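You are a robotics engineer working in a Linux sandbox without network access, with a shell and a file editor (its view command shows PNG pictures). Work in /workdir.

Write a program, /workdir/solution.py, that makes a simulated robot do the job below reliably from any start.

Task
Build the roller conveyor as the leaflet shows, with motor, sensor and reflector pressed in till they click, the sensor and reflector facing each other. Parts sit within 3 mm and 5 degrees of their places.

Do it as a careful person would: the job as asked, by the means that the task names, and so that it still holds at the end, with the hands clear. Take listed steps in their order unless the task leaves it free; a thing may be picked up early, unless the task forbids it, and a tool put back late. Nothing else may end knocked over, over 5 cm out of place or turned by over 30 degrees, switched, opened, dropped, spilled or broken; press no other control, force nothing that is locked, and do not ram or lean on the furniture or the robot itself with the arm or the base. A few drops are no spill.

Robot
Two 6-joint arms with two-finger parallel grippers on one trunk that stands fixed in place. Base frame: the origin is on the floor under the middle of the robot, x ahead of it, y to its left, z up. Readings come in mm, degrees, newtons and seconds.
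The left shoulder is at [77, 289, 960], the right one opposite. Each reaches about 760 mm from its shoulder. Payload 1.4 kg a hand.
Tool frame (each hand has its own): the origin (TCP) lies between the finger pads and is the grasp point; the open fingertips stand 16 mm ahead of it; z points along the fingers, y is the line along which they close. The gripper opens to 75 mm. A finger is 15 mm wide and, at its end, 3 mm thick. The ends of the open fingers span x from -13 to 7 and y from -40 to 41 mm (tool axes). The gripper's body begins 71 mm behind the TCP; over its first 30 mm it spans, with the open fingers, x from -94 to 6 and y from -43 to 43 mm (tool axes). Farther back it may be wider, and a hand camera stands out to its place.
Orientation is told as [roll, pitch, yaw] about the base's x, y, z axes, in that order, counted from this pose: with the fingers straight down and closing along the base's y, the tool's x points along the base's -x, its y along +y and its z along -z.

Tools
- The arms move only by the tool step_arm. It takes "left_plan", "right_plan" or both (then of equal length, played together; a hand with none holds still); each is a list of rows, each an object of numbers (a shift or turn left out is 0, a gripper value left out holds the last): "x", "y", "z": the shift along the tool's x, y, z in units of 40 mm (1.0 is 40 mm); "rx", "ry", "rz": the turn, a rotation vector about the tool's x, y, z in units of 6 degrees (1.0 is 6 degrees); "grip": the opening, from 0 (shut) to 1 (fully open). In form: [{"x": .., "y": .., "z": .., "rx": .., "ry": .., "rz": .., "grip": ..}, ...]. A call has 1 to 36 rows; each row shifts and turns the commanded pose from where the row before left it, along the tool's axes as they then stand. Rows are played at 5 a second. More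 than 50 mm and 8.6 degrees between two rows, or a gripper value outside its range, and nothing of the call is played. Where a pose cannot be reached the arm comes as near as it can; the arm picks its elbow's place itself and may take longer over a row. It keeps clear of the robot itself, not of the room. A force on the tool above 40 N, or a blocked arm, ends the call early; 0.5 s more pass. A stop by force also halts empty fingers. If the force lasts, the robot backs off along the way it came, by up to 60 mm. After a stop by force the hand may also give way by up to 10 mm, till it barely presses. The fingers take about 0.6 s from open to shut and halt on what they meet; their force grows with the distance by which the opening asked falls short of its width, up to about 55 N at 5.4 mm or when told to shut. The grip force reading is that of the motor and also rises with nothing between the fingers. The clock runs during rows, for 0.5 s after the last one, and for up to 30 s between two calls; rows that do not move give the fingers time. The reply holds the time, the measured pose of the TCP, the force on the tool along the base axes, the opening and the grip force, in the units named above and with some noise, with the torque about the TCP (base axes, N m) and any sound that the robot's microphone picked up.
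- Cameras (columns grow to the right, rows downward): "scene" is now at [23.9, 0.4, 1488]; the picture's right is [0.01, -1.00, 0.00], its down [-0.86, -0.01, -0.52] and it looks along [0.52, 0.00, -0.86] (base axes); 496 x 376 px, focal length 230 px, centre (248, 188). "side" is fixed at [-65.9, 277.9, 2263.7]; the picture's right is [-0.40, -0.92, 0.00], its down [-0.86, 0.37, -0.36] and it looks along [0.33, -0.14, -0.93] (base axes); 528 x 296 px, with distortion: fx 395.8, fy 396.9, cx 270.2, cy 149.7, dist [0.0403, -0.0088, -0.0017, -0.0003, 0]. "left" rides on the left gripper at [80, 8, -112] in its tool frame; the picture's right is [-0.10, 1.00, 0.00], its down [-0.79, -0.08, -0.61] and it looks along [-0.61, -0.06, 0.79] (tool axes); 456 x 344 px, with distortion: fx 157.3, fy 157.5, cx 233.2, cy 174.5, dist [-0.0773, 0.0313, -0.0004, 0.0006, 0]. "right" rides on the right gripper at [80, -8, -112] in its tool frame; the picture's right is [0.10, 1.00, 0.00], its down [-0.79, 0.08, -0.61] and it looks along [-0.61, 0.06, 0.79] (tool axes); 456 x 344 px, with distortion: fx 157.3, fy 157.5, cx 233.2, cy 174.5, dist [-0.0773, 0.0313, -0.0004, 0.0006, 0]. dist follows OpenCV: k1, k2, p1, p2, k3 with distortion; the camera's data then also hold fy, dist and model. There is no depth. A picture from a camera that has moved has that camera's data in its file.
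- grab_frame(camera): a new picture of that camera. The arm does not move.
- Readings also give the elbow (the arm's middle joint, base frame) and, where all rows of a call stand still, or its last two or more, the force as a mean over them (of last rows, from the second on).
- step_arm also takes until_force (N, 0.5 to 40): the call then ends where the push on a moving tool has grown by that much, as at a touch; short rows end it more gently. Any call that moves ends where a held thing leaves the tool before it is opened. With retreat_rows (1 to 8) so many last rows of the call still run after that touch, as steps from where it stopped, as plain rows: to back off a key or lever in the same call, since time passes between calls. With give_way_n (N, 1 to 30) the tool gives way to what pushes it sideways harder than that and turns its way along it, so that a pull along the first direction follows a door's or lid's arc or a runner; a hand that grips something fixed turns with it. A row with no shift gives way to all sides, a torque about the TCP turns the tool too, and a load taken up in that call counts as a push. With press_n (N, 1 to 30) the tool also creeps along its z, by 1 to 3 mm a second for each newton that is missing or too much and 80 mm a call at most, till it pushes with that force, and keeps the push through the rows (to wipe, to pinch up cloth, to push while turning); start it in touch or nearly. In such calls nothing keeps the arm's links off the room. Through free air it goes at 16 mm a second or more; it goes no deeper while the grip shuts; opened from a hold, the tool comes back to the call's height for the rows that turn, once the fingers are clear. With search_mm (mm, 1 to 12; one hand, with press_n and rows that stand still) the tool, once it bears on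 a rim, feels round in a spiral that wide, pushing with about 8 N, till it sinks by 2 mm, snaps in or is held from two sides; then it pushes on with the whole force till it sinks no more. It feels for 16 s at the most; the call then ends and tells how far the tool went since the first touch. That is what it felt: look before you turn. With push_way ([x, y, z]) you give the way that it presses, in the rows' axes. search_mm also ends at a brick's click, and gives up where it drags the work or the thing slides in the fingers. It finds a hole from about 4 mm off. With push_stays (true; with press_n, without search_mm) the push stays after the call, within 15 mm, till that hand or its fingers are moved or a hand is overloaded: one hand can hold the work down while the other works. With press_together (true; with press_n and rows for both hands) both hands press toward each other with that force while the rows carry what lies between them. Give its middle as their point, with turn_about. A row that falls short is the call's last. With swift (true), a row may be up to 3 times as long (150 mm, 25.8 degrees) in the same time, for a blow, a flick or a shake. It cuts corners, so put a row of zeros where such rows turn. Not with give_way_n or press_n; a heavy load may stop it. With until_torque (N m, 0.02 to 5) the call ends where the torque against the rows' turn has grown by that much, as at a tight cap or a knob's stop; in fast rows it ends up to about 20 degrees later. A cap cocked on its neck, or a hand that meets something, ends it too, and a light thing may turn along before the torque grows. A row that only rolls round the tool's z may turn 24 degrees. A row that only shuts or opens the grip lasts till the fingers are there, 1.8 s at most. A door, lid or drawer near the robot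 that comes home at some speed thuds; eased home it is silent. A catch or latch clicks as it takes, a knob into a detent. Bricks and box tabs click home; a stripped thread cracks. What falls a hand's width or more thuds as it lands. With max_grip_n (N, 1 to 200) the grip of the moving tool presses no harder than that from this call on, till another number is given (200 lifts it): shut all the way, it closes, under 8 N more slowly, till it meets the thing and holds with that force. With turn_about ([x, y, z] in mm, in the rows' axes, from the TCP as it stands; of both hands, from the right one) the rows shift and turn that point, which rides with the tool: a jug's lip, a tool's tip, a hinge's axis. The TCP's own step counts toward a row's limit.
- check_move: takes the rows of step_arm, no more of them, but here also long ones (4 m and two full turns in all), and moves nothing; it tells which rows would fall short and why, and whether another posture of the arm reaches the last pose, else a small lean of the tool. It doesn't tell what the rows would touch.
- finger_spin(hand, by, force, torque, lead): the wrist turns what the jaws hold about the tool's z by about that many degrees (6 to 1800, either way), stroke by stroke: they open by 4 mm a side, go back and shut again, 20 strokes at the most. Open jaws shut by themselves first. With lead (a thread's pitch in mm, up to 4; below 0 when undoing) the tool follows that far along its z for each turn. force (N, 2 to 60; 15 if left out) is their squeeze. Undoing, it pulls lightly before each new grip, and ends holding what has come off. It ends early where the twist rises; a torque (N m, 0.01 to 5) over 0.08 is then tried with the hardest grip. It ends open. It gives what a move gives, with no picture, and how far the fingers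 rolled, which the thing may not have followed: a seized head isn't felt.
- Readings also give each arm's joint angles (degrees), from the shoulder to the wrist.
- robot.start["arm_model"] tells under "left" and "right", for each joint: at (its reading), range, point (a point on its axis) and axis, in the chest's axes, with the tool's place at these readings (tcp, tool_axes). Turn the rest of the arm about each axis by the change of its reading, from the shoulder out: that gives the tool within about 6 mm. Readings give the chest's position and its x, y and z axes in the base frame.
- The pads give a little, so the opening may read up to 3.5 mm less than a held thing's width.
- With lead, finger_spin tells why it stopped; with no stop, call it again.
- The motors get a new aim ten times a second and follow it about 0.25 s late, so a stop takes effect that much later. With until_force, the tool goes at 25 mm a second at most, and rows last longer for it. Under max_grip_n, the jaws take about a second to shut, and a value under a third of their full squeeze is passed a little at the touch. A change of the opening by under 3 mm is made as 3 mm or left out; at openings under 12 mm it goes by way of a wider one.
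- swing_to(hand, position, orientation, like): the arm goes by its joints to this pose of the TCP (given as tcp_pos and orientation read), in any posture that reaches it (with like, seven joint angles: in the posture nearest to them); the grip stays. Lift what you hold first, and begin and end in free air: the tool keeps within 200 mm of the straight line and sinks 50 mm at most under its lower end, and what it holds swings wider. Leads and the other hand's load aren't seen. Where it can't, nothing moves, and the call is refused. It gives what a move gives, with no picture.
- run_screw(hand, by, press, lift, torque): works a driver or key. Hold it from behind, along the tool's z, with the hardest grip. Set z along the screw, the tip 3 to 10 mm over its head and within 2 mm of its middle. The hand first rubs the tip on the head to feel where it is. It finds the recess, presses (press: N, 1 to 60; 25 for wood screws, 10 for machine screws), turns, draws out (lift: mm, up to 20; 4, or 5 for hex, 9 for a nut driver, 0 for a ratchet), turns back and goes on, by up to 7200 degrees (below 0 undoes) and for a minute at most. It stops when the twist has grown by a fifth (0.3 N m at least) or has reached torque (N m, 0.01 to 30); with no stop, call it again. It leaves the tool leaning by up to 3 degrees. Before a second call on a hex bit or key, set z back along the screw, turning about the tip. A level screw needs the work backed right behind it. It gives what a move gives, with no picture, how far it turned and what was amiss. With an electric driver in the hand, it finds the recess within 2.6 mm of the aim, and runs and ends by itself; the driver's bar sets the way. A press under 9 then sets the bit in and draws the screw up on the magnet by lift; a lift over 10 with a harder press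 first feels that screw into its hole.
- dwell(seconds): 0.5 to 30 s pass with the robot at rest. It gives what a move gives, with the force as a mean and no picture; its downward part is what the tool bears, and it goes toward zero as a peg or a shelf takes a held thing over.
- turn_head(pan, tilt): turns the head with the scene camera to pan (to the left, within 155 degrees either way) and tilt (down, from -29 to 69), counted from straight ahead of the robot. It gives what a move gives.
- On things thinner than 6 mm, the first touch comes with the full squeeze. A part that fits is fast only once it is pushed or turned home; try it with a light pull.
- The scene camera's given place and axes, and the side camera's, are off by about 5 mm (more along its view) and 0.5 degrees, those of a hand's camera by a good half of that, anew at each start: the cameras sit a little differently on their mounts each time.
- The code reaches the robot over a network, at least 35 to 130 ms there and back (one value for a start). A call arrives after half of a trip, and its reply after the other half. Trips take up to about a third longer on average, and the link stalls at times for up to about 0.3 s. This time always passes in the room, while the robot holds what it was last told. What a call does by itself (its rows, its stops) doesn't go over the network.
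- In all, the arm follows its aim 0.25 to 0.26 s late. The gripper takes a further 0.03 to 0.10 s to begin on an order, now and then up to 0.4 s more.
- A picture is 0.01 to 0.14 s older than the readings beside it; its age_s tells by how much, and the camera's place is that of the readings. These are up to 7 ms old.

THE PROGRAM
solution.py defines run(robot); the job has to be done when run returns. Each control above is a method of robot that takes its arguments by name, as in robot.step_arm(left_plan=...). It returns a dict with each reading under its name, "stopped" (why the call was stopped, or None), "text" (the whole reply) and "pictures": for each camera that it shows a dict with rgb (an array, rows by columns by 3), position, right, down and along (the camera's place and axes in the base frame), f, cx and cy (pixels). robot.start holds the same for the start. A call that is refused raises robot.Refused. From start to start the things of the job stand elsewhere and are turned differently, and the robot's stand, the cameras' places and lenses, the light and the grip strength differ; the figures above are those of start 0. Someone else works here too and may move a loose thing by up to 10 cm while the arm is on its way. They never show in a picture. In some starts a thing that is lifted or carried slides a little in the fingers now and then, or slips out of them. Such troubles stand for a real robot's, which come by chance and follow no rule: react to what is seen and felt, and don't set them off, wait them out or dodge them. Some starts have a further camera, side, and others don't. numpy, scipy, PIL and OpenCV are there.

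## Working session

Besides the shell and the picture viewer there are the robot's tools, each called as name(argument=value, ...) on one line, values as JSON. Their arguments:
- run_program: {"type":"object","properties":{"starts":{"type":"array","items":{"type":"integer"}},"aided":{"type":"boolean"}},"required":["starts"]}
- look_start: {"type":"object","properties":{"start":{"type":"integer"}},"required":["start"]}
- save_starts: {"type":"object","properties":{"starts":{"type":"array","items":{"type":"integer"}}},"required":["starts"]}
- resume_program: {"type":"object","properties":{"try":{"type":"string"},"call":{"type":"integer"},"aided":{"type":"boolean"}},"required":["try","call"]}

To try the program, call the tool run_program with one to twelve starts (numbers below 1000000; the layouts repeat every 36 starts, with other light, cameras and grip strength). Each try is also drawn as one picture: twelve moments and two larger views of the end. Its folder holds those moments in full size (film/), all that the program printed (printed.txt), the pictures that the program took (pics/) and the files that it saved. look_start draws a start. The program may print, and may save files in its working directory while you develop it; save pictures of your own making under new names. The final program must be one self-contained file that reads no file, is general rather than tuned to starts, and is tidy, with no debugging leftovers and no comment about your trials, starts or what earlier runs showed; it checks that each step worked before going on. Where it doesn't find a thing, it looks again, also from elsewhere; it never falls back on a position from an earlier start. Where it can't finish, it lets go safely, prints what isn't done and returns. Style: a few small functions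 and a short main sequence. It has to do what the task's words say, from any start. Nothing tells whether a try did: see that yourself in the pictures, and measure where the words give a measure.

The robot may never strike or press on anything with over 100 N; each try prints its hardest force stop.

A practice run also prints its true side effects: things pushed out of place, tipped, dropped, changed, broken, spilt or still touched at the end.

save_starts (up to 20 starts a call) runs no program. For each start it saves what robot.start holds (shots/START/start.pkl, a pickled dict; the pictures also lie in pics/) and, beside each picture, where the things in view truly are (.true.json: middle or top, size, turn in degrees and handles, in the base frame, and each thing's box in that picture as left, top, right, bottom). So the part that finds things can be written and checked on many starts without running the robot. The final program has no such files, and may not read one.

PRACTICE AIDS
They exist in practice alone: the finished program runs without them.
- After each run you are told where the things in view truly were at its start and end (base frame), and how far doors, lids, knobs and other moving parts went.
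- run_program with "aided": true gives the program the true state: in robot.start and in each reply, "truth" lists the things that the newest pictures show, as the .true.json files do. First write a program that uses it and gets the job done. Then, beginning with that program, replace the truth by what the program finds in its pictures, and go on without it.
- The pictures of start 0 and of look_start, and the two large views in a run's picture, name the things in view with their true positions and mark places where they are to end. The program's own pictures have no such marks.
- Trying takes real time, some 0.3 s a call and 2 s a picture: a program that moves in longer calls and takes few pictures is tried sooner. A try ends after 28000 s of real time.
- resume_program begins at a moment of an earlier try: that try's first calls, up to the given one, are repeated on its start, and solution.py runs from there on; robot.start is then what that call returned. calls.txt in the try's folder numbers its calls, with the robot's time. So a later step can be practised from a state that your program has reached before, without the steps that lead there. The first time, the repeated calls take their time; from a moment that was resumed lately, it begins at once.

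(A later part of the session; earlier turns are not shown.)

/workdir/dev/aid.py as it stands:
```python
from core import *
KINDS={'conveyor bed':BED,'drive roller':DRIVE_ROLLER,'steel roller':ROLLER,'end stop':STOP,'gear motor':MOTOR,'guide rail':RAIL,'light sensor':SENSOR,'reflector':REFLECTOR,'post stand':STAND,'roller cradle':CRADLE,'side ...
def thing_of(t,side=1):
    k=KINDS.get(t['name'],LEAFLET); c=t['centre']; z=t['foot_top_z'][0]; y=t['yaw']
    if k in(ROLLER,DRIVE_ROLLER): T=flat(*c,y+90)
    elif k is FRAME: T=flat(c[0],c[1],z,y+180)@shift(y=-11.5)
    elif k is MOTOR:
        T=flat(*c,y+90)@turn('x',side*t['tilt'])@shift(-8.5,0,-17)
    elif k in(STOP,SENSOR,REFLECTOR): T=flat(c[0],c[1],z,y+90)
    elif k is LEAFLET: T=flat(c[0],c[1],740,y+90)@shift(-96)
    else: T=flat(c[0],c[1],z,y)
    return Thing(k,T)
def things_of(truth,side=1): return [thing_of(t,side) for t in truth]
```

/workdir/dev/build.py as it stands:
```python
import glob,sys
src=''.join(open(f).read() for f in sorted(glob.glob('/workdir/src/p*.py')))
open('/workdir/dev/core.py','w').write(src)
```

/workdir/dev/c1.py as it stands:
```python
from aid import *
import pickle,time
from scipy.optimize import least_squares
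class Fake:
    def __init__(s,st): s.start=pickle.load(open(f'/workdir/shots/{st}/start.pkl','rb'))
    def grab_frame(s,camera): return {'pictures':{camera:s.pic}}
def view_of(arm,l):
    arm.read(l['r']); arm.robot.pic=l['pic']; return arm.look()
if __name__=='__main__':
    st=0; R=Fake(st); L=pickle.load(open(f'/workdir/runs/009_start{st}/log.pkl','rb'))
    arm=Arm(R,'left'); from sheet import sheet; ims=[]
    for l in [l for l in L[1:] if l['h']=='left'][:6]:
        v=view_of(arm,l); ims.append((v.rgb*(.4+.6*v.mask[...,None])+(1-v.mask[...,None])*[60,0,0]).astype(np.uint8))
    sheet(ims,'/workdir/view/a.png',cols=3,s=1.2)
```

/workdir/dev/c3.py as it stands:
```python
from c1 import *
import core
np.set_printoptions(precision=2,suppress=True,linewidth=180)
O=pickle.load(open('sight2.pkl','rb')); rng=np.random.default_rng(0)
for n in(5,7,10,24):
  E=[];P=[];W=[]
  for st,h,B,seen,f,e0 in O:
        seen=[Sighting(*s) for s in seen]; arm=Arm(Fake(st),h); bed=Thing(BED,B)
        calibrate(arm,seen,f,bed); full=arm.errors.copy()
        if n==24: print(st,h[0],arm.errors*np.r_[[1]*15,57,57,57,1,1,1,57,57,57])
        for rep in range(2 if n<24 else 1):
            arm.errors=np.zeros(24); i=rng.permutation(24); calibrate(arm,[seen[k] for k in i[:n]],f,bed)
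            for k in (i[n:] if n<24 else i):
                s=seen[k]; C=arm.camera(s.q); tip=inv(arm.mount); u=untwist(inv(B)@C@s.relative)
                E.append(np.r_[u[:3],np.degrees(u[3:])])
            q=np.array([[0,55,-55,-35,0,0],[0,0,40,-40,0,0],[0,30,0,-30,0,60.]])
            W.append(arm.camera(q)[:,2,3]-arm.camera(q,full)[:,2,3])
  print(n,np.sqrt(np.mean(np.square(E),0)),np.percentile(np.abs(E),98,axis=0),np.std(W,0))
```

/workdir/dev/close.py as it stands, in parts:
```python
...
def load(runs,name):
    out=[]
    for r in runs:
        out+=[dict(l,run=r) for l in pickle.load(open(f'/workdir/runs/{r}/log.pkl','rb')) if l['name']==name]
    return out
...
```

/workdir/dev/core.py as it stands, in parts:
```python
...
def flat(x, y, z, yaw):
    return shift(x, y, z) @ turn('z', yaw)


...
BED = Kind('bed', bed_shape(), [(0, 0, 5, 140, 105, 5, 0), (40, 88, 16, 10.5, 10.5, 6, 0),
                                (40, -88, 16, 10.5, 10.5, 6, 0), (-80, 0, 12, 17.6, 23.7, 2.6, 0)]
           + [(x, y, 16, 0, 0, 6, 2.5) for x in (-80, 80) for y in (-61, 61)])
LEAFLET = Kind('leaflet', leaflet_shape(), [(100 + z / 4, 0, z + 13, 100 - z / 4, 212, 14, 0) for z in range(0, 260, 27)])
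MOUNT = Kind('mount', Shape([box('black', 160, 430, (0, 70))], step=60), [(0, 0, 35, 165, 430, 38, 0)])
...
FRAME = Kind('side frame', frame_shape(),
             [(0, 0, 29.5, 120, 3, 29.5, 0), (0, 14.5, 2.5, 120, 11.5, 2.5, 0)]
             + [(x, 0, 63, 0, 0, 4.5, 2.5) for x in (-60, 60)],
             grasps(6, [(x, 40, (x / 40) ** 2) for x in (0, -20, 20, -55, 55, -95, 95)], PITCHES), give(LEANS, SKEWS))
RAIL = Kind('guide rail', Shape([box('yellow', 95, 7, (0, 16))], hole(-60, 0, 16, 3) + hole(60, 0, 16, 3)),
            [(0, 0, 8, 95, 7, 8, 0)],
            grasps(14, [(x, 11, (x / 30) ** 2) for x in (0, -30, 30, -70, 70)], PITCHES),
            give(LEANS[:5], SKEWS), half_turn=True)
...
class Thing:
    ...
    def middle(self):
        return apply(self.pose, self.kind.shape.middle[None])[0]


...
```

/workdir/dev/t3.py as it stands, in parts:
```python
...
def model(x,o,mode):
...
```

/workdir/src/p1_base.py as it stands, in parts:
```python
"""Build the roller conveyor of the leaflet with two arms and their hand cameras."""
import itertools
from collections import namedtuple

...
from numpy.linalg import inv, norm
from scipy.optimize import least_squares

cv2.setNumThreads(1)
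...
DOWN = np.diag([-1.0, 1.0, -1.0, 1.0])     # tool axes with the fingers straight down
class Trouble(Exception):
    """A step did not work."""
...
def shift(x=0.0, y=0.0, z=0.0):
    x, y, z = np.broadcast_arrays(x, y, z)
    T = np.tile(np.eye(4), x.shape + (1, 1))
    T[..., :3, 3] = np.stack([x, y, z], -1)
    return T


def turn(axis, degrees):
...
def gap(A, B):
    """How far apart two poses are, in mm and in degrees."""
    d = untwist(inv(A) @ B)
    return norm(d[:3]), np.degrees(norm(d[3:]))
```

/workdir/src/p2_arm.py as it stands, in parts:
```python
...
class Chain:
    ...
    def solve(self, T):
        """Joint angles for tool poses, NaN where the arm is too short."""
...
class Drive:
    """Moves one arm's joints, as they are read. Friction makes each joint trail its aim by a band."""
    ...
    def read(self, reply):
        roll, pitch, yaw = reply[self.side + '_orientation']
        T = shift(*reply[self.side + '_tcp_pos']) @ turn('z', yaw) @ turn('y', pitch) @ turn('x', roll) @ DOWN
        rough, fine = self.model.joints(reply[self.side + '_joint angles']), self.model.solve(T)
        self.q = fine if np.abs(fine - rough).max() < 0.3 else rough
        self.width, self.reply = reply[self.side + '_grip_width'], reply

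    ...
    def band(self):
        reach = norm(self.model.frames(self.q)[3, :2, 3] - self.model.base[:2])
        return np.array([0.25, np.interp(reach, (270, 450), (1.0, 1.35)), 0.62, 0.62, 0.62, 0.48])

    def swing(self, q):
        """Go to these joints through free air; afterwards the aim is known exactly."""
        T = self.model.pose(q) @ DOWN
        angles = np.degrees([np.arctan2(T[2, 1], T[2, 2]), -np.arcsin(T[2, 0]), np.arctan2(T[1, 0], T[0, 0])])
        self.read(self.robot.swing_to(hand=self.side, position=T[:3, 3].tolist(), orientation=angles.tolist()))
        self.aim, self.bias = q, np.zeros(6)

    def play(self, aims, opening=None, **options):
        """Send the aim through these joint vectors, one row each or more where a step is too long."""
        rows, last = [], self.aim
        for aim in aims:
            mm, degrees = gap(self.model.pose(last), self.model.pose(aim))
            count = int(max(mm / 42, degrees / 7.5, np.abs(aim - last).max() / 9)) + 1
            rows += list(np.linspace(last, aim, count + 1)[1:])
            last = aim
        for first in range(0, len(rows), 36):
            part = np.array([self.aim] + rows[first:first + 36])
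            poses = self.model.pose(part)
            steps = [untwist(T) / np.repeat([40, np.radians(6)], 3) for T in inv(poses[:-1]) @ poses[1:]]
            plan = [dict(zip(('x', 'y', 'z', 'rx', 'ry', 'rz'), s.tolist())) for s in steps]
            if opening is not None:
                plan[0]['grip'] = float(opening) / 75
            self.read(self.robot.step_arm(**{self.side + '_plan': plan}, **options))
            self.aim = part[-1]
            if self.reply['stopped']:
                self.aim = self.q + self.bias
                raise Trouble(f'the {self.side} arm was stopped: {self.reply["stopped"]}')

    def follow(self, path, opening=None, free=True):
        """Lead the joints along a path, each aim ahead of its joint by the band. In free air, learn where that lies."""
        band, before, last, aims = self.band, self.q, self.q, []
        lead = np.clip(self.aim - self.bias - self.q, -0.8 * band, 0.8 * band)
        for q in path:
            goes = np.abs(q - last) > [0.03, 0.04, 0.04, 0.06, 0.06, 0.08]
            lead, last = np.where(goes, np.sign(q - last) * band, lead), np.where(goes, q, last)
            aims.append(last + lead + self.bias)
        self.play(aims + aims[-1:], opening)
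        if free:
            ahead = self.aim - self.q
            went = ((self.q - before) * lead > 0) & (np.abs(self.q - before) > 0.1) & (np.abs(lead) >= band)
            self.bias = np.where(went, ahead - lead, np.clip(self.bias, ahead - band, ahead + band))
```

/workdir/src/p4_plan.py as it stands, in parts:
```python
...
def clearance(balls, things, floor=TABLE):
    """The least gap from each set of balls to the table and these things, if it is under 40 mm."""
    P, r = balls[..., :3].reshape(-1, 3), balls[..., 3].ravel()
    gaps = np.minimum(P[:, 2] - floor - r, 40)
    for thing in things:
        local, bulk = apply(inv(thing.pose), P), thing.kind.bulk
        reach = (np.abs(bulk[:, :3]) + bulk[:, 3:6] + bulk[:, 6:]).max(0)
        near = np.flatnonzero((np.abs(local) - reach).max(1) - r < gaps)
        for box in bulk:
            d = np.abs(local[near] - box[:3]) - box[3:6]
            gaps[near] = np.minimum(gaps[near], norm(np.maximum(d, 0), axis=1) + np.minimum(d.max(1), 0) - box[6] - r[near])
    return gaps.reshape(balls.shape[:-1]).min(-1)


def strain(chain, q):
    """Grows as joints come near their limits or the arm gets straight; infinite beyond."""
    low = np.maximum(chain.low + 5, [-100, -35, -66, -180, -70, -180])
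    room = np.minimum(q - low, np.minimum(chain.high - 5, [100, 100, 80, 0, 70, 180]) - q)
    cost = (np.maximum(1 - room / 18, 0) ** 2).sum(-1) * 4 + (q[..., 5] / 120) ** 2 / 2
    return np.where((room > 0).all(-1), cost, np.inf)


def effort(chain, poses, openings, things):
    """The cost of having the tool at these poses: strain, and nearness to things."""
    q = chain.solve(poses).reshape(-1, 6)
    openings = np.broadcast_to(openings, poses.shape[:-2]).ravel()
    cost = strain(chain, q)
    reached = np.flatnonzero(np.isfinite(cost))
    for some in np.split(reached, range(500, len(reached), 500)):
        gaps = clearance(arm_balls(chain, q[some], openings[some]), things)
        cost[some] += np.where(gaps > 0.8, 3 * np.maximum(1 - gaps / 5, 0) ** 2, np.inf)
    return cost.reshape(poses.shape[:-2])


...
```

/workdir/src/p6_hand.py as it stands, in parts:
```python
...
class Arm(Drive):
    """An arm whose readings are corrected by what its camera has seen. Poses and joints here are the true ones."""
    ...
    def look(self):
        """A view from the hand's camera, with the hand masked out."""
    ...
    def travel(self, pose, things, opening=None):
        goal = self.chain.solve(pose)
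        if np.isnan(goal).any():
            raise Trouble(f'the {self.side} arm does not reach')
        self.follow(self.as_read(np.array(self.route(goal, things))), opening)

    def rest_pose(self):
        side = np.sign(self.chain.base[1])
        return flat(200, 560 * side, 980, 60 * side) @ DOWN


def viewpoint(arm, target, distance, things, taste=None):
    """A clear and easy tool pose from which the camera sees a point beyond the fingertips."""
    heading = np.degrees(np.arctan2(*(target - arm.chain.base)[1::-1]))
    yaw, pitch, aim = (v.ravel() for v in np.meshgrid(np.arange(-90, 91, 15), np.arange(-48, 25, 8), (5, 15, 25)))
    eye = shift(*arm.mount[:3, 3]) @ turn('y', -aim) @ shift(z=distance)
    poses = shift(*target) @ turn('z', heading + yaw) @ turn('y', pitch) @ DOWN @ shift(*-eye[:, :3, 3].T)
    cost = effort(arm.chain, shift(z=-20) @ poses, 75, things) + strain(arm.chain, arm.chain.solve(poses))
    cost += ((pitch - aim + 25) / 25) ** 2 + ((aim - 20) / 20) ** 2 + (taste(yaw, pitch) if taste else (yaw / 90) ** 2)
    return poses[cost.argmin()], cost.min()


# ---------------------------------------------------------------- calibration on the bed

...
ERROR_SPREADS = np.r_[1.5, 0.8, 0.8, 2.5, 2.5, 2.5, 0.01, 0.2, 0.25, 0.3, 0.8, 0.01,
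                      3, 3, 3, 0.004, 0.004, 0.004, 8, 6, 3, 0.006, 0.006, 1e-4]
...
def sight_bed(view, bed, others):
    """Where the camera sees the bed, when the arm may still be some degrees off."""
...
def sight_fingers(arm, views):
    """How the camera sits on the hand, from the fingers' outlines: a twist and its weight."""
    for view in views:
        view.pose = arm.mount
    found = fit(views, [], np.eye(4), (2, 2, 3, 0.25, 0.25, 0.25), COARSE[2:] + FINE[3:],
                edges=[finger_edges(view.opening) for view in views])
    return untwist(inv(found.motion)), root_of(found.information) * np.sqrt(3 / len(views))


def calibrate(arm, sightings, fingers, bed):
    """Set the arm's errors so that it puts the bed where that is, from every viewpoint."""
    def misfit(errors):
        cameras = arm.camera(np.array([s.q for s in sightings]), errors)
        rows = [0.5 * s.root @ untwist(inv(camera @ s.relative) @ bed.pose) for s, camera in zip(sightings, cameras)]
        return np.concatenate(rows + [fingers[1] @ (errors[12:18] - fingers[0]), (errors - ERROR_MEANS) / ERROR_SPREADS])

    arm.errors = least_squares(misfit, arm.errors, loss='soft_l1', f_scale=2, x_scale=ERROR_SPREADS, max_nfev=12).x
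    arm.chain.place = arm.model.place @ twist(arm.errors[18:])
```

```bash
cd /workdir; df -h . | tail -1
python - <<'EOF'
p='/workdir/src/p6_hand.py'; s=open(p).read()
a=s.index("def viewpoint("); b=s.index("# ---------------------------------------------------------------- calibration")
s=s[:a]+'''def viewpoint(arm, target, distance, things, swivel=0, slant=20, safety=20):
    """A clear and easy tool pose from which the camera sees a point beyond the fingertips, and its cost."""
    heading = np.degrees(np.arctan2(*(target - arm.chain.base)[1::-1]))
    yaw, pitch, aim, scale = (v.ravel() for v in np.meshgrid(range(-90, 91, 15), range(-48, 33, 8), (2, 12, 22), (1, 1.2, 1.5)))
    eye = shift(*arm.mount[:3, 3]) @ turn('y', -aim) @ shift(z=distance * scale)
    poses = shift(*target) @ turn('z', heading + yaw) @ turn('y', pitch) @ DOWN @ shift(*-eye[:, :3, 3].T)
    cost = ((aim - pitch - slant) / 15) ** 2 + ((yaw - swivel) / 35) ** 2 + ((aim - 14) / 15) ** 2 + 10 * (scale - 1)
    cost += strain(arm.chain, arm.chain.solve(poses))
    some = np.argsort(cost)[:300]
    cost = cost[some] + effort(arm.chain, poses[some], 75, things, safety)
    return poses[some[cost.argmin()]], cost.min()


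'''+s[b:]
s=s.replace("""    for view in views:
        view.pose = arm.mount
""","""    views = [copy.copy(view) for view in views]
    for view in views:
        view.pose = arm.mount
""")
s=s.replace("""    arm.errors = least_squares(misfit, arm.errors, loss='soft_l1', f_scale=2, x_scale=ERROR_SPREADS, max_nfev=12).x
""","""    slopes = np.array([misfit(arm.errors + step) for step in np.diag(ERROR_SPREADS) / 100] - misfit(arm.errors)).T * 100
    for _ in range(8):
        rest = misfit(arm.errors)
        pull = slopes.T / np.sqrt(1 + (rest / 2) ** 2)
        arm.errors = arm.errors - ERROR_SPREADS * np.linalg.solve(pull @ slopes, pull @ rest)
""")
s+='''BED_VIEWS = [(360, 0, 20), (300, 60, 40), (300, -60, 40), (270, 70, 0), (270, -70, 0), (250, 0, 45), (250, 0, -5),
             (230, 90, 22), (230, -90, 22)]      # distance, swivel and slant


def learn_arm(arm, bed, things):
    """Look at the bed from all sides and calibrate the arm; return the views."""
    views, sightings = [], []
    for distance, swivel, slant in BED_VIEWS:
        pose, cost = viewpoint(arm, bed.middle, distance, things, swivel, slant, 20 if len(sightings) > 1 else 50)
        if np.isfinite(cost):
            arm.travel(pose, things)
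            views.append(arm.look())
            sighting = sight_bed(views[-1], bed, [t for t in things if t is not bed])
            if sighting:
                sightings.append(sighting)
                calibrate(arm, sightings, sight_fingers(arm, views), bed)
    if len(sightings) < 4:
        raise Trouble(f'the {arm.side} camera does not find the bed')
    return views


'''
open(p,'w').write(s)
p='/workdir/src/p4_plan.py'; s=open(p).read()
s=s.replace("def effort(chain, poses, openings, things):","def effort(chain, poses, openings, things, safety=0.8):")
s=s.replace("np.where(gaps > 0.8, 3 * np.maximum(1 - gaps / 5, 0) ** 2, np.inf)","np.where(gaps > safety, 3 * np.maximum(1 - (gaps - safety) / 4.2, 0) ** 2, np.inf)")
s=s.replace("floor - r, 40)","floor - r, 60)").replace("under 40 mm","under 60 mm")
open(p,'w').write(s)
p='/workdir/src/p1_base.py'; s=open(p).read()
s=s.replace("from scipy.optimize import least_squares\n","").replace("import itertools\n","import copy\nimport itertools\n")
open(p,'w').write(s)
EOF
python dev/build.py; cd dev;  sed -i 's/^import pickle,time/import pickle,time/' c1.py; python c3.py | tail -14
cat > ../solution.py <<'EOF'
import os; os.environ['OMP_NUM_THREADS']=os.environ['OPENBLAS_NUM_THREADS']='1'
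import sys; sys.path.insert(0,'/workdir/dev')
from aid import *
import pickle,time
class Rec:
    def __init__(s,r): s.r=r; s.log=[]; s.start=r.start; s.Refused=r.Refused; s.tag=''
    def grab_frame(s,camera):
        r=s.r.grab_frame(camera=camera); s.log.append(dict(h=camera,pic=r['pictures'][camera],truth=r.get('truth'),r=s.last,tag=s.tag)); return r
    def __getattr__(s,k):
        def f(**a):
            s.last=getattr(s.r,k)(**a); return s.last
        return f
def run(robot):
    R=Rec(robot); arms=[Arm(R,h) for h in('left','right')]; T={}
    def note(tr):
        for t in tr or []: T[(t['name'],round(t['centre'][0]/30),round(t['centre'][1]/30))]=t
    note(robot.start['truth'])
    for a in arms: a.swing(a.model.solve(a.rest_pose()))
    R.turn_head(pan=0,tilt=60); R.tag='scene'; note(R.grab_frame('scene')['truth'])
    th=things_of(T.values()); bed=[t for t in th if t.kind is BED][0]
    if not any(t.kind is LEAFLET for t in th): th.append(Thing(LEAFLET,shift(max(bed.pose[0,3]+140,570),bed.pose[1,3],740)))
    th.append(Thing(MOUNT,shift(0,0,820))); E=[]
    try:
      for a,s in zip(arms,(1,-1)):
        R.tag='bed'; learn_arm(a,bed,th)
        for x,y in((300,350*s),(600,400*s),(560,200*s),(260,100*s)):
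            p,c=viewpoint(a,np.array([x,y,740.]),380,th)
            if np.isfinite(c): a.travel(p,th); R.tag='survey'; a.look(); E.append(gap(a.pose,p))
        mine=[t for t in th if t.kind.grips is not None and (t.kind in(FRAME,RAIL))==(s>0)]
        for t in sorted(mine,key=lambda t:t.middle[1]):
            p,c=viewpoint(a,t.middle,230,th)
            if np.isfinite(c): a.travel(p,th); R.tag=t.kind.name; a.look(); E.append(gap(a.pose,p))
        a.travel(a.rest_pose(),th)
    except Trouble as e: print(e)
    print(np.mean(E,0).round(2),np.max(E,0).round(2),round(time.process_time()))
    pickle.dump(dict(log=R.log,start={k:v for k,v in robot.start.items()},errors=[a.errors for a in arms],truth=list(T.values())),open('log.pkl','wb'))
EOF
```

```text
/dev/vda        252G  2.2G   80G   3% /
10 [1.12 1.06 0.88 0.4  0.34 0.22] [2.66 2.45 2.15 1.17 0.97 0.53] [1.17 0.59 0.77]
0 l [ 0.08  0.21  0.17  0.06 -0.78 -0.76  0.   -0.2  -0.09 -0.5  -2.82  0.    1.44  0.32 -2.54 -0.18 -0.   -0.02  0.44  2.6  -2.04  0.3  -0.71  0.  ]
0 r [  0.39   0.55  -0.33  -4.42  -0.72  -3.51   0.    -0.41  -0.25  -0.75  -0.94  -0.    -0.6   -4.35  -1.92  -0.08   0.18   0.08 -19.83  -3.5   -1.07  -0.32  -1.18   0.  ]
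2 l [ 0.39  0.16 -0.52 -1.5  -3.07 -2.84  0.   -0.11 -0.33 -0.94 -0.93 -0.    4.18 -1.65 -2.91  0.13  0.12  0.18 -7.31  5.47 -1.97  0.13 -0.47  0.  ]
2 r [ 0.36  0.44 -0.47 -0.36 -1.99  0.2   0.   -0.19 -0.08 -0.7  -2.83 -0.    3.65  1.97 -4.05  0.26  0.06  0.2  -5.27  4.82 -3.52 -0.23 -0.7   0.  ]
5 l [-0.42  0.09  0.52  0.11  0.99 -1.51  0.   -0.41 -0.1  -0.8  -1.77 -0.    1.11  3.16 -1.45  0.02 -0.12  0.04  3.18 -0.54 -1.3  -0.06 -0.92 -0.  ]
5 r [-0.88  0.09 -0.21  2.19  2.6   0.44  0.   -0.2  -0.27 -0.94 -2.44 -0.    0.84  0.33 -2.63  0.04  0.07 -0.08  8.2  -1.5  -7.38 -0.33 -0.77 -0.  ]
6 l [-0.33  0.28 -0.53  2.14  0.68  1.11  0.   -0.29 -0.47 -0.86 -2.11 -0.    0.95 -0.37 -1.71 -0.09  0.01 -0.1   6.81  0.7  -6.32 -0.12 -1.12 -0.  ]
6 r [  0.06   0.34  -0.28  -2.3    0.41  -3.66   0.    -0.16  -0.15  -0.92  -1.38  -0.     0.61   3.59  -1.83   0.47   0.19   0.14 -11.54  -4.25  -0.68  -0.45  -0.82   0.  ]
20 l [-0.5   0.02  0.37  0.79  1.39  1.43  0.   -0.28 -0.37 -0.81 -2.55 -0.    1.77  2.99 -0.68 -0.26  0.16  0.03  5.06  0.29 -2.87  0.   -1.   -0.  ]
20 r [  0.     0.33   0.24  -3.52  -0.39   2.17   0.    -0.14   0.02  -0.45  -1.05   0.    -0.43  -1.81  -3.1   -0.18   0.17  -0.06 -12.99  -0.09  -0.55  -0.57  -0.9    0.  ]
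30 l [-0.17 -0.1   0.82  1.14  1.05 -0.42  0.   -0.44 -0.01 -0.51 -1.18 -0.   -3.65  1.5  -0.49 -0.03  0.13 -0.06  6.83 -1.98 -5.12 -0.11 -1.2  -0.  ]
30 r [ 0.62  0.66 -0.01  3.76 -0.21  0.27  0.   -0.1   0.01 -0.69 -3.8  -0.    0.01  0.45  3.05 -0.37 -0.14 -0.05 15.93 -3.44 -5.32  0.19 -0.95  0.  ]
24 [0.81 0.77 0.73 0.37 0.3  0.2 ] [1.94 1.75 1.92 1.19 0.85 0.47] [0. 0. 0.]
```

run_program(starts=[0,4], aided=true)

```text
start 0: the program crashed; ended at 4 s after 5 calls; force stops 0; side effects: none; picture: runs/012_start0/film.png
truly, at the start (base frame, mm): conveyor bed middle [445.0, -1.0, 752.0], turned -85.0 degrees; side frame middle [452.0, 310.0, 775.0], turned -82.0 degrees; guide rail middle [287.0, 340.0, 748.0], turned 55.0 degrees; side frame middle [644.0, 374.0, 775.0], turned 116.0 degrees; guide rail middle [385.0, 346.0, 748.0], turned -90.0 degrees; drive roller middle [475.0, -486.0, 751.0], turned 98.0 degrees; steel roller middle [258.0, -290.0, 751.0], turned -180.0 degrees; steel roller middle [286.0, -128.0, 751.0], turned 167.0 degrees; steel roller middle [373.0, -249.0, 759.0], turned -90.0 degrees; steel roller middle [571.0, -265.0, 751.0], turned 166.0 degrees; end stop middle [385.0, -441.0, 770.0], turned -96.0 degrees; gear motor middle [641.0, -377.0, 754.0], turned -37.0 degrees; light sensor middle [493.0, -261.0, 800.0], turned -83.0 degrees; reflector middle [500.0, -325.0, 800.0], turned -83.0 degrees; roller cradle middle [373.0, -292.0, 746.0], turned -90.0 degrees; post stand middle [496.0, -293.0, 749.0], turned -83.0 degrees
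truly, at the end (base frame, mm): conveyor bed middle [445.0, -1.0, 752.0], turned -85.0 degrees; side frame middle [452.0, 310.0, 775.0], turned -82.0 degrees; guide rail middle [287.0, 340.0, 748.0], turned 55.0 degrees; side frame middle [644.0, 374.0, 775.0], turned 116.0 degrees; guide rail middle [385.0, 346.0, 748.0], turned -90.0 degrees; drive roller middle [475.0, -486.0, 751.0], turned 98.0 degrees; steel roller middle [258.0, -290.0, 751.0], turned -180.0 degrees; steel roller middle [286.0, -128.0, 751.0], turned 167.0 degrees; steel roller middle [373.0, -249.0, 759.0], turned -90.0 degrees; steel roller middle [571.0, -265.0, 751.0], turned 166.0 degrees; end stop middle [385.0, -441.0, 770.0], turned -96.0 degrees; gear motor middle [641.0, -377.0, 754.0], turned -37.0 degrees; light sensor middle [493.0, -261.0, 800.0], turned -83.0 degrees; reflector middle [500.0, -325.0, 800.0], turned -83.0 degrees; roller cradle middle [373.0, -292.0, 746.0], turned -90.0 degrees
Traceback (most recent call last):
  File "solution.py", line 25, in run
    R.tag='bed'; learn_arm(a,bed,th)
                 ~~~~~~~~~^^^^^^^^^^
  File "/workdir/dev/core.py", line 902, in learn_arm
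    arm.travel(pose, things)
    ~~~~~~~~~~^^^^^^^^^^^^^^
  File "/workdir/dev/core.py", line 819, in travel
    self.follow(self.as_read(np.array(self.route(goal, things))), opening)
    ~~~~~~~~~~~^^^^^^^^^^^^^^^^^^^^^^^^^^^^^^^^^^^^^^^^^^^^^^^^^^^^^^^^^^^
  File "/workdir/dev/core.py", line 190, in follow
    self.play(aims + aims[-1:], opening)
    ~~~~~~~~~^^^^^^^^^^^^^^^^^^^^^^^^^^^
  File "/workdir/dev/core.py", line 176, in play
    self.read(self.robot.step_arm(**{self.side + '_plan': plan}, **options))
              ~~~~~~~~~~~~~~~~~~~^^^^^^^^^^^^^^^^^^^^^^^^^^^^^^^^^^^^^^^^^^
  File "solution.py", line 11, in f
    s.last=getattr(s.r,k)(**a); return s.last
           ~~~~~~~~~~~~~~^^^^^
Refused: row 12 steps farther than a row can; nothing moved

start 4: the program crashed; ended at 4 s after 5 calls; force stops 0; side effects: none; picture: runs/012_start4/film.png
truly, at the start (base frame, mm): conveyor bed middle [512.0, 184.0, 752.0], turned -95.0 degrees; side frame middle [479.0, 522.0, 775.0], turned -91.0 degrees; guide rail middle [334.0, 362.0, 748.0], turned -79.0 degrees; side frame middle [609.0, 537.0, 775.0], turned -93.0 degrees; guide rail middle [533.0, 515.0, 748.0], turned -96.0 degrees; drive roller middle [514.0, -340.0, 751.0], turned 40.0 degrees; steel roller middle [415.0, -234.0, 759.0], turned -90.0 degrees; steel roller middle [415.0, -58.0, 759.0], turned -90.0 degrees; steel roller middle [306.0, -76.0, 751.0], turned -135.0 degrees; steel roller middle [415.0, -146.0, 759.0], turned -90.0 degrees; end stop middle [562.0, -250.0, 770.0], turned -104.0 degrees; gear motor middle [573.0, -26.0, 754.0], turned 61.0 degrees; light sensor middle [560.0, -109.0, 800.0], turned -83.0 degrees; reflector middle [567.0, -174.0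, 800.0], turned -83.0 degrees; roller cradle middle [415.0, -145.0, 746.0], turned -90.0 degrees; post stand middle [563.0, -142.0, 749.0], turned -83.0 degrees
truly, at the end (base frame, mm): conveyor bed middle [512.0, 184.0, 752.0], turned -95.0 degrees; side frame middle [479.0, 522.0, 775.0], turned -91.0 degrees; guide rail middle [334.0, 362.0, 748.0], turned -79.0 degrees; side frame middle [609.0, 537.0, 775.0], turned -93.0 degrees; guide rail middle [533.0, 515.0, 748.0], turned -96.0 degrees; drive roller middle [514.0, -340.0, 751.0], turned 40.0 degrees; steel roller middle [415.0, -234.0, 759.0], turned -90.0 degrees; steel roller middle [415.0, -58.0, 759.0], turned -90.0 degrees; steel roller middle [306.0, -76.0, 751.0], turned -135.0 degrees; steel roller middle [415.0, -146.0, 759.0], turned -90.0 degrees; end stop middle [562.0, -250.0, 770.0], turned -104.0 degrees; gear motor middle [573.0, -26.0, 754.0], turned 61.0 degrees; light sensor middle [560.0, -109.0, 800.0], turned -83.0 degrees; reflector middle [567.0, -174.0, 800.0], turned -83.0 degrees
Traceback (most recent call last):
  File "solution.py", line 25, in run
    R.tag='bed'; learn_arm(a,bed,th)
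                 ~~~~~~~~~^^^^^^^^^^
  File "/workdir/dev/core.py", line 902, in learn_arm
    arm.travel(pose, things)
    ~~~~~~~~~~^^^^^^^^^^^^^^
  File "/workdir/dev/core.py", line 819, in travel
    self.follow(self.as_read(np.array(self.route(goal, things))), opening)
    ~~~~~~~~~~~^^^^^^^^^^^^^^^^^^^^^^^^^^^^^^^^^^^^^^^^^^^^^^^^^^^^^^^^^^^
  File "/workdir/dev/core.py", line 190, in follow
    self.play(aims + aims[-1:], opening)
    ~~~~~~~~~^^^^^^^^^^^^^^^^^^^^^^^^^^^
  File "/workdir/dev/core.py", line 176, in play
    self.read(self.robot.step_arm(**{self.side + '_plan': plan}, **options))
              ~~~~~~~~~~~~~~~~~~~^^^^^^^^^^^^^^^^^^^^^^^^^^^^^^^^^^^^^^^^^^
  File "solution.py", line 11, in f
    s.last=getattr(s.r,k)(**a); return s.last
           ~~~~~~~~~~~~~~^^^^^
Refused: row 11 steps farther than a row can; nothing moved
```

```bash
cd /workdir; python - <<'EOF'
p='/workdir/src/p2_arm.py'; s=open(p).read()
s=s.replace("""            mm, degrees = gap(self.model.pose(last), self.model.pose(aim))
            count = int(max(mm / 42, degrees / 7.5, np.abs(aim - last).max() / 9)) + 1
""","""            poses = self.model.pose(np.linspace(last, aim, 9))
            mm, degrees = 8 * np.max([gap(A, B) for A, B in zip(poses, poses[1:])], 0)
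            count = int(max(mm / 45, degrees / 8, np.abs(aim - last).max() / 9)) + 1
""")
open(p,'w').write(s)
EOF
python dev/build.py
```

```text
(no output)
```

run_program(starts=[0,4], aided=true)

```text
start 0: the program ran to its end; ended at 116 s after 84 calls; force stops 0; side effects: none; picture: runs/013_start0/film.png
truly, at the start (base frame, mm): conveyor bed middle [445.0, -1.0, 752.0], turned -85.0 degrees; side frame middle [452.0, 310.0, 775.0], turned -82.0 degrees; guide rail middle [287.0, 340.0, 748.0], turned 55.0 degrees; side frame middle [644.0, 374.0, 775.0], turned 116.0 degrees; guide rail middle [385.0, 346.0, 748.0], turned -90.0 degrees; drive roller middle [475.0, -486.0, 751.0], turned 98.0 degrees; steel roller middle [258.0, -290.0, 751.0], turned -180.0 degrees; steel roller middle [286.0, -128.0, 751.0], turned 167.0 degrees; steel roller middle [373.0, -249.0, 759.0], turned -90.0 degrees; steel roller middle [571.0, -265.0, 751.0], turned 166.0 degrees; end stop middle [385.0, -441.0, 770.0], turned -96.0 degrees; gear motor middle [641.0, -377.0, 754.0], turned -37.0 degrees; light sensor middle [493.0, -261.0, 800.0], turned -83.0 degrees; reflector middle [500.0, -325.0, 800.0], turned -83.0 degrees; roller cradle middle [373.0, -292.0, 746.0], turned -90.0 degrees; post stand middle [496.0, -293.0, 749.0], turned -83.0 degrees
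truly, at the end (base frame, mm): conveyor bed middle [445.0, -1.0, 752.0], turned -85.0 degrees; side frame middle [452.0, 310.0, 775.0], turned -82.0 degrees; guide rail middle [287.0, 340.0, 748.0], turned 55.0 degrees; side frame middle [644.0, 374.0, 775.0], turned 116.0 degrees; guide rail middle [385.0, 346.0, 748.0], turned -90.0 degrees; drive roller middle [475.0, -486.0, 751.0], turned 98.0 degrees; steel roller middle [258.0, -290.0, 751.0], turned -180.0 degrees; steel roller middle [286.0, -128.0, 751.0], turned 167.0 degrees; steel roller middle [373.0, -249.0, 759.0], turned -90.0 degrees; steel roller middle [571.0, -265.0, 751.0], turned 166.0 degrees; end stop middle [385.0, -441.0, 770.0], turned -96.0 degrees; gear motor middle [641.0, -377.0, 754.0], turned -37.0 degrees; light sensor middle [493.0, -261.0, 800.0], turned -83.0 degrees; reflector middle [500.0, -325.0, 800.0], turned -83.0 degrees; roller cradle middle [373.0, -292.0, 746.0], turned -90.0 degrees
[7.77 1.21] [15.43  2.56] 4

start 4: the program ran to its end; ended at 110 s after 84 calls; force stops 0; side effects: none; picture: runs/013_start4/film.png
truly, at the start (base frame, mm): conveyor bed middle [512.0, 184.0, 752.0], turned -95.0 degrees; side frame middle [479.0, 522.0, 775.0], turned -91.0 degrees; guide rail middle [334.0, 362.0, 748.0], turned -79.0 degrees; side frame middle [609.0, 537.0, 775.0], turned -93.0 degrees; guide rail middle [533.0, 515.0, 748.0], turned -96.0 degrees; drive roller middle [514.0, -340.0, 751.0], turned 40.0 degrees; steel roller middle [415.0, -234.0, 759.0], turned -90.0 degrees; steel roller middle [415.0, -58.0, 759.0], turned -90.0 degrees; steel roller middle [306.0, -76.0, 751.0], turned -135.0 degrees; steel roller middle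 [415.0, -146.0, 759.0], turned -90.0 degrees; end stop middle [562.0, -250.0, 770.0], turned -104.0 degrees; gear motor middle [573.0, -26.0, 754.0], turned 61.0 degrees; light sensor middle [560.0, -109.0, 800.0], turned -83.0 degrees; reflector middle [567.0, -174.0, 800.0], turned -83.0 degrees; roller cradle middle [415.0, -145.0, 746.0], turned -90.0 degrees; post stand middle [563.0, -142.0, 749.0], turned -83.0 degrees
truly, at the end (base frame, mm): conveyor bed middle [512.0, 184.0, 752.0], turned -95.0 degrees; side frame middle [479.0, 522.0, 775.0], turned -91.0 degrees; guide rail middle [334.0, 362.0, 748.0], turned -79.0 degrees; side frame middle [609.0, 537.0, 775.0], turned -93.0 degrees; guide rail middle [533.0, 515.0, 748.0], turned -96.0 degrees; drive roller middle [514.0, -340.0, 751.0], turned 40.0 degrees; steel roller middle [415.0, -234.0, 759.0], turned -90.0 degrees; steel roller middle [415.0, -58.0, 759.0], turned -90.0 degrees; steel roller middle [306.0, -76.0, 751.0], turned -135.0 degrees; steel roller middle [415.0, -146.0, 759.0], turned -90.0 degrees; end stop middle [562.0, -250.0, 770.0], turned -104.0 degrees; gear motor middle [573.0, -26.0, 754.0], turned 61.0 degrees; light sensor middle [560.0, -109.0, 800.0], turned -83.0 degrees; reflector middle [567.0, -174.0, 800.0], turned -83.0 degrees
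[5.88 0.97] [11.17  2.02] 4
```

```bash
cd /workdir; cat > dev/rec.py <<'EOF'
class Rec:
    def __init__(s,r): s.r=r; s.log=[]; s.start=r.start; s.Refused=r.Refused; s.tag=''; s.last=r.start
    def grab_frame(s,camera):
        r=s.r.grab_frame(camera=camera); s.log.append(dict(h=camera,pic=r['pictures'][camera],truth=r.get('truth'),r=s.last,tag=s.tag)); return r
    def __getattr__(s,k):
        def f(**a):
            s.last=getattr(s.r,k)(**a); return s.last
        return f
EOF
cp solution.py dev/run_survey.py
cat > solution.py <<'EOF'
import os; os.environ['OMP_NUM_THREADS']=os.environ['OPENBLAS_NUM_THREADS']='1'
import sys; sys.path.insert(0,'/workdir/dev')
from aid import *
import pickle,time
def run(robot):
    arms=[Arm(robot,h) for h in('left','right')]; L=[]; rng=np.random.default_rng(0)
    for a in arms: a.swing(a.model.solve(a.rest_pose()))
    a=arms[1]
    for i in range(45):
        while True:
            q=a.model.solve(flat(rng.uniform(280,520),rng.uniform(-500,-150),rng.uniform(930,1000),rng.uniform(-60,60))@turn('y',rng.uniform(-30,10))@DOWN)
            if np.isfinite(strain(a.model,q)): break
        mode=i%3; q0=a.q; d=q-q0; n=np.abs(d).max()
        path=[q] if mode==0 else [q-d*min(k/n,.9) for k in((3,1,.3,0) if mode==1 else (6,3,1.5,.6,.2,0))]
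        a.bias=np.zeros(6); a.follow(path); r=[a.q]; t=a.reply['time_s']
        for k in range(3): a.read(robot.dwell(seconds=.5)); r.append(a.q)
        L.append(dict(mode=mode,q0=q0,goal=q,aim=a.aim,q=np.array(r),band=a.band))
    pickle.dump(L,open('log.pkl','wb'))
EOF
```

```text
(no output)
```

run_program(starts=[0,4], aided=true)

```text
start 0: the program ran to its end; ended at 264 s after 182 calls; force stops 0; side effects: none; picture: runs/014_start0/film.png
truly, at the start (base frame, mm): conveyor bed middle [445.0, -1.0, 752.0], turned -85.0 degrees; side frame middle [452.0, 310.0, 775.0], turned -82.0 degrees; guide rail middle [287.0, 340.0, 748.0], turned 55.0 degrees; side frame middle [644.0, 374.0, 775.0], turned 116.0 degrees; guide rail middle [385.0, 346.0, 748.0], turned -90.0 degrees; drive roller middle [475.0, -486.0, 751.0], turned 98.0 degrees; steel roller middle [258.0, -290.0, 751.0], turned -180.0 degrees; steel roller middle [286.0, -128.0, 751.0], turned 167.0 degrees; steel roller middle [373.0, -249.0, 759.0], turned -90.0 degrees; steel roller middle [571.0, -265.0, 751.0], turned 166.0 degrees; end stop middle [385.0, -441.0, 770.0], turned -96.0 degrees; gear motor middle [641.0, -377.0, 754.0], turned -37.0 degrees; light sensor middle [493.0, -261.0, 800.0], turned -83.0 degrees; reflector middle [500.0, -325.0, 800.0], turned -83.0 degrees; roller cradle middle [373.0, -292.0, 746.0], turned -90.0 degrees; post stand middle [496.0, -293.0, 749.0], turned -83.0 degrees
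truly, at the end (base frame, mm): conveyor bed middle [445.0, -1.0, 752.0], turned -85.0 degrees; side frame middle [452.0, 310.0, 775.0], turned -82.0 degrees; guide rail middle [287.0, 340.0, 748.0], turned 55.0 degrees; side frame middle [644.0, 374.0, 775.0], turned 116.0 degrees; guide rail middle [385.0, 346.0, 748.0], turned -90.0 degrees; drive roller middle [475.0, -486.0, 751.0], turned 98.0 degrees; steel roller middle [258.0, -290.0, 751.0], turned -180.0 degrees; steel roller middle [286.0, -128.0, 751.0], turned 167.0 degrees; steel roller middle [373.0, -249.0, 759.0], turned -90.0 degrees; steel roller middle [571.0, -265.0, 751.0], turned 166.0 degrees; end stop middle [385.0, -441.0, 770.0], turned -96.0 degrees; gear motor middle [641.0, -377.0, 754.0], turned -37.0 degrees; light sensor middle [493.0, -261.0, 800.0], turned -83.0 degrees; reflector middle [500.0, -325.0, 800.0], turned -83.0 degrees; roller cradle middle [373.0, -292.0, 746.0], turned -90.0 degrees; post stand middle [496.0, -293.0, 749.0], turned -83.0 degrees

start 4: the program ran to its end; ended at 265 s after 182 calls; force stops 0; side effects: none; picture: runs/014_start4/film.png
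truly, at the start (base frame, mm): conveyor bed middle [512.0, 184.0, 752.0], turned -95.0 degrees; side frame middle [479.0, 522.0, 775.0], turned -91.0 degrees; guide rail middle [334.0, 362.0, 748.0], turned -79.0 degrees; side frame middle [609.0, 537.0, 775.0], turned -93.0 degrees; guide rail middle [533.0, 515.0, 748.0], turned -96.0 degrees; drive roller middle [514.0, -340.0, 751.0], turned 40.0 degrees; steel roller middle [415.0, -234.0, 759.0], turned -90.0 degrees; steel roller middle [415.0, -58.0, 759.0], turned -90.0 degrees; steel roller middle [306.0, -76.0, 751.0], turned -135.0 degrees; steel roller middle [415.0, -146.0, 759.0], turned -90.0 degrees; end stop middle [562.0, -250.0, 770.0], turned -104.0 degrees; gear motor middle [573.0, -26.0, 754.0], turned 61.0 degrees; light sensor middle [560.0, -109.0, 800.0], turned -83.0 degrees; reflector middle [567.0, -174.0, 800.0], turned -83.0 degrees; roller cradle middle [415.0, -145.0, 746.0], turned -90.0 degrees; post stand middle [563.0, -142.0, 749.0], turned -83.0 degrees
truly, at the end (base frame, mm): conveyor bed middle [512.0, 184.0, 752.0], turned -95.0 degrees; side frame middle [479.0, 522.0, 775.0], turned -91.0 degrees; guide rail middle [334.0, 362.0, 748.0], turned -79.0 degrees; side frame middle [609.0, 537.0, 775.0], turned -93.0 degrees; guide rail middle [533.0, 515.0, 748.0], turned -96.0 degrees; drive roller middle [514.0, -340.0, 751.0], turned 40.0 degrees; steel roller middle [415.0, -234.0, 759.0], turned -90.0 degrees; steel roller middle [415.0, -58.0, 759.0], turned -90.0 degrees; steel roller middle [306.0, -76.0, 751.0], turned -135.0 degrees; steel roller middle [415.0, -146.0, 759.0], turned -90.0 degrees; end stop middle [562.0, -250.0, 770.0], turned -104.0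 degrees; gear motor middle [573.0, -26.0, 754.0], turned 61.0 degrees; light sensor middle [560.0, -109.0, 800.0], turned -83.0 degrees; reflector middle [567.0, -174.0, 800.0], turned -83.0 degrees; roller cradle middle [415.0, -145.0, 746.0], turned -90.0 degrees; post stand middle [563.0, -142.0, 749.0], turned -83.0 degrees
```

```bash
cd /workdir; python - <<'EOF'
import pickle,numpy as np
np.set_printoptions(precision=2,suppress=True,linewidth=180)
for st in(0,4):
    L=pickle.load(open(f'runs/014_start{st}/log.pkl','rb'))
    for m in range(3):
        S=[l for l in L if l['mode']==m]; sg=np.array([np.sign(l['goal']-l['q0']) for l in S]); lead=np.array([l['aim']-l['q'] for l in S]); big=np.array([np.abs(l['goal']-l['q0'])>2 for l in S])
        for k in(0,1,3):
            o=[]
            for j in range(6):
                p=lead[(sg[:,j]>0)&big[:,j],k,j]; n=lead[(sg[:,j]<0)&big[:,j],k,j]; o.append('%5.2f/%5.2f(%.2f)'%(p.mean(),n.mean(),np.r_[p-p.mean(),n-n.mean()].std()))
            print(st,m,k,*o)
EOF
```

```text
0 0 0 -0.08/-0.27(0.13)  1.10/-0.88(0.28)  0.82/-1.36(0.39)  0.83/-0.99(0.44)  0.88/-0.72(0.12)  0.98/-1.03(0.19)
0 0 1 -0.11/-0.25(0.14)  1.11/-0.85(0.30)  0.78/-1.33(0.39)  0.66/-0.73(0.30)  0.67/-0.50(0.10)  0.45/-0.37(0.16)
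0 0 3 -0.11/-0.24(0.14)  1.08/-0.80(0.32)  0.71/-1.26(0.45)  0.67/-0.71(0.29)  0.68/-0.50(0.10)  0.46/-0.36(0.15)
0 1 0  0.51/-0.43(0.09)  1.35/-1.02(0.21)  0.61/-1.34(0.38)  0.68/-0.70(0.20)  0.52/-0.51(0.11)  0.52/-0.56(0.11)
0 1 1  0.48/-0.42(0.09)  1.30/-0.98(0.19)  0.58/-1.29(0.35)  0.68/-0.70(0.18)  0.51/-0.50(0.10)  0.49/-0.54(0.12)
0 1 3  0.46/-0.41(0.09)  1.28/-0.96(0.19)  0.52/-1.22(0.35)  0.65/-0.68(0.16)  0.51/-0.48(0.11)  0.48/-0.52(0.11)
0 2 0  0.38/-0.38(0.10)  0.97/-1.03(0.28)  0.79/-1.01(0.33)  0.51/-0.93(0.19)  0.51/-0.59(0.08)  0.56/-0.53(0.12)
0 2 1  0.36/-0.38(0.10)  0.96/-0.98(0.27)  0.74/-0.99(0.34)  0.50/-0.88(0.19)  0.50/-0.58(0.08)  0.53/-0.51(0.12)
0 2 3  0.35/-0.37(0.09)  0.96/-0.97(0.28)  0.70/-0.96(0.36)  0.51/-0.87(0.23)  0.51/-0.57(0.08)  0.52/-0.47(0.12)
4 0 0  0.06/-0.42(0.11)  1.10/-1.03(0.24)  0.80/-1.24(0.27)  0.80/-0.81(0.40)  0.97/-0.79(0.20)  1.23/-1.02(0.19)
4 0 1  0.01/-0.41(0.11)  1.08/-0.92(0.25)  0.61/-1.18(0.26)  0.72/-0.59(0.25)  0.74/-0.49(0.17)  0.68/-0.42(0.11)
4 0 3  0.00/-0.39(0.11)  1.05/-0.92(0.24)  0.59/-1.11(0.25)  0.68/-0.60(0.24)  0.72/-0.48(0.16)  0.67/-0.41(0.11)
4 1 0  0.38/-0.49(0.06)  1.14/-1.00(0.14)  0.62/-1.18(0.16)  0.73/-0.58(0.11)  0.64/-0.62(0.13)  0.72/-0.50(0.14)
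4 1 1  0.35/-0.47(0.06)  1.13/-0.98(0.15)  0.61/-1.17(0.17)  0.68/-0.55(0.15)  0.67/-0.58(0.12)  0.64/-0.46(0.13)
4 1 3  0.33/-0.45(0.07)  1.10/-0.97(0.13)  0.57/-1.09(0.15)  0.65/-0.57(0.15)  0.70/-0.59(0.13)  0.64/-0.45(0.13)
4 2 0  0.32/-0.48(0.10)  0.98/-1.22(0.23)  0.89/-0.95(0.19)  0.50/-0.91(0.18)  0.76/-0.62(0.13)  0.71/-0.43(0.13)
4 2 1  0.30/-0.46(0.09)  0.94/-1.20(0.21)  0.87/-0.89(0.18)  0.49/-0.89(0.17)  0.75/-0.60(0.13)  0.69/-0.42(0.15)
4 2 3  0.28/-0.43(0.09)  0.95/-1.21(0.25)  0.86/-0.88(0.20)  0.47/-0.87(0.19)  0.75/-0.60(0.14)  0.68/-0.39(0.15)
```

```bash
cd /workdir; python - <<'EOF'
p='/workdir/src/p2_arm.py'; s=open(p).read()
s=s.replace("""        for q in path:
            goes""","""        stretch = path[-1] - [self.q, *path][-2]
        easing = [path[-1] - stretch * rest / np.abs(stretch).max() for rest in (3, 1, 0.3) if 1.4 * rest < np.abs(stretch).max()]
        for q in [*path[:-1], *easing, path[-1]]:
            goes""")
s=s.replace("np.array([0.25, np.interp(reach, (270, 450), (1.0, 1.35)), 0.62, 0.62, 0.62, 0.48])","np.array([0.3, np.interp(reach, (270, 450), (0.95, 1.3)), 0.7, 0.62, 0.58, 0.5])")
open(p,'w').write(s)
s=open('/workdir/dev/run_survey.py').read()
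a=s.index('class Rec'); b=s.index('def run')
s=s[:a]+'from rec import Rec\n'+s[b:]
open('/workdir/dev/run_survey.py','w').write(s)
EOF
python dev/build.py; cp dev/run_survey.py solution.py
```

```text
(no output)
```

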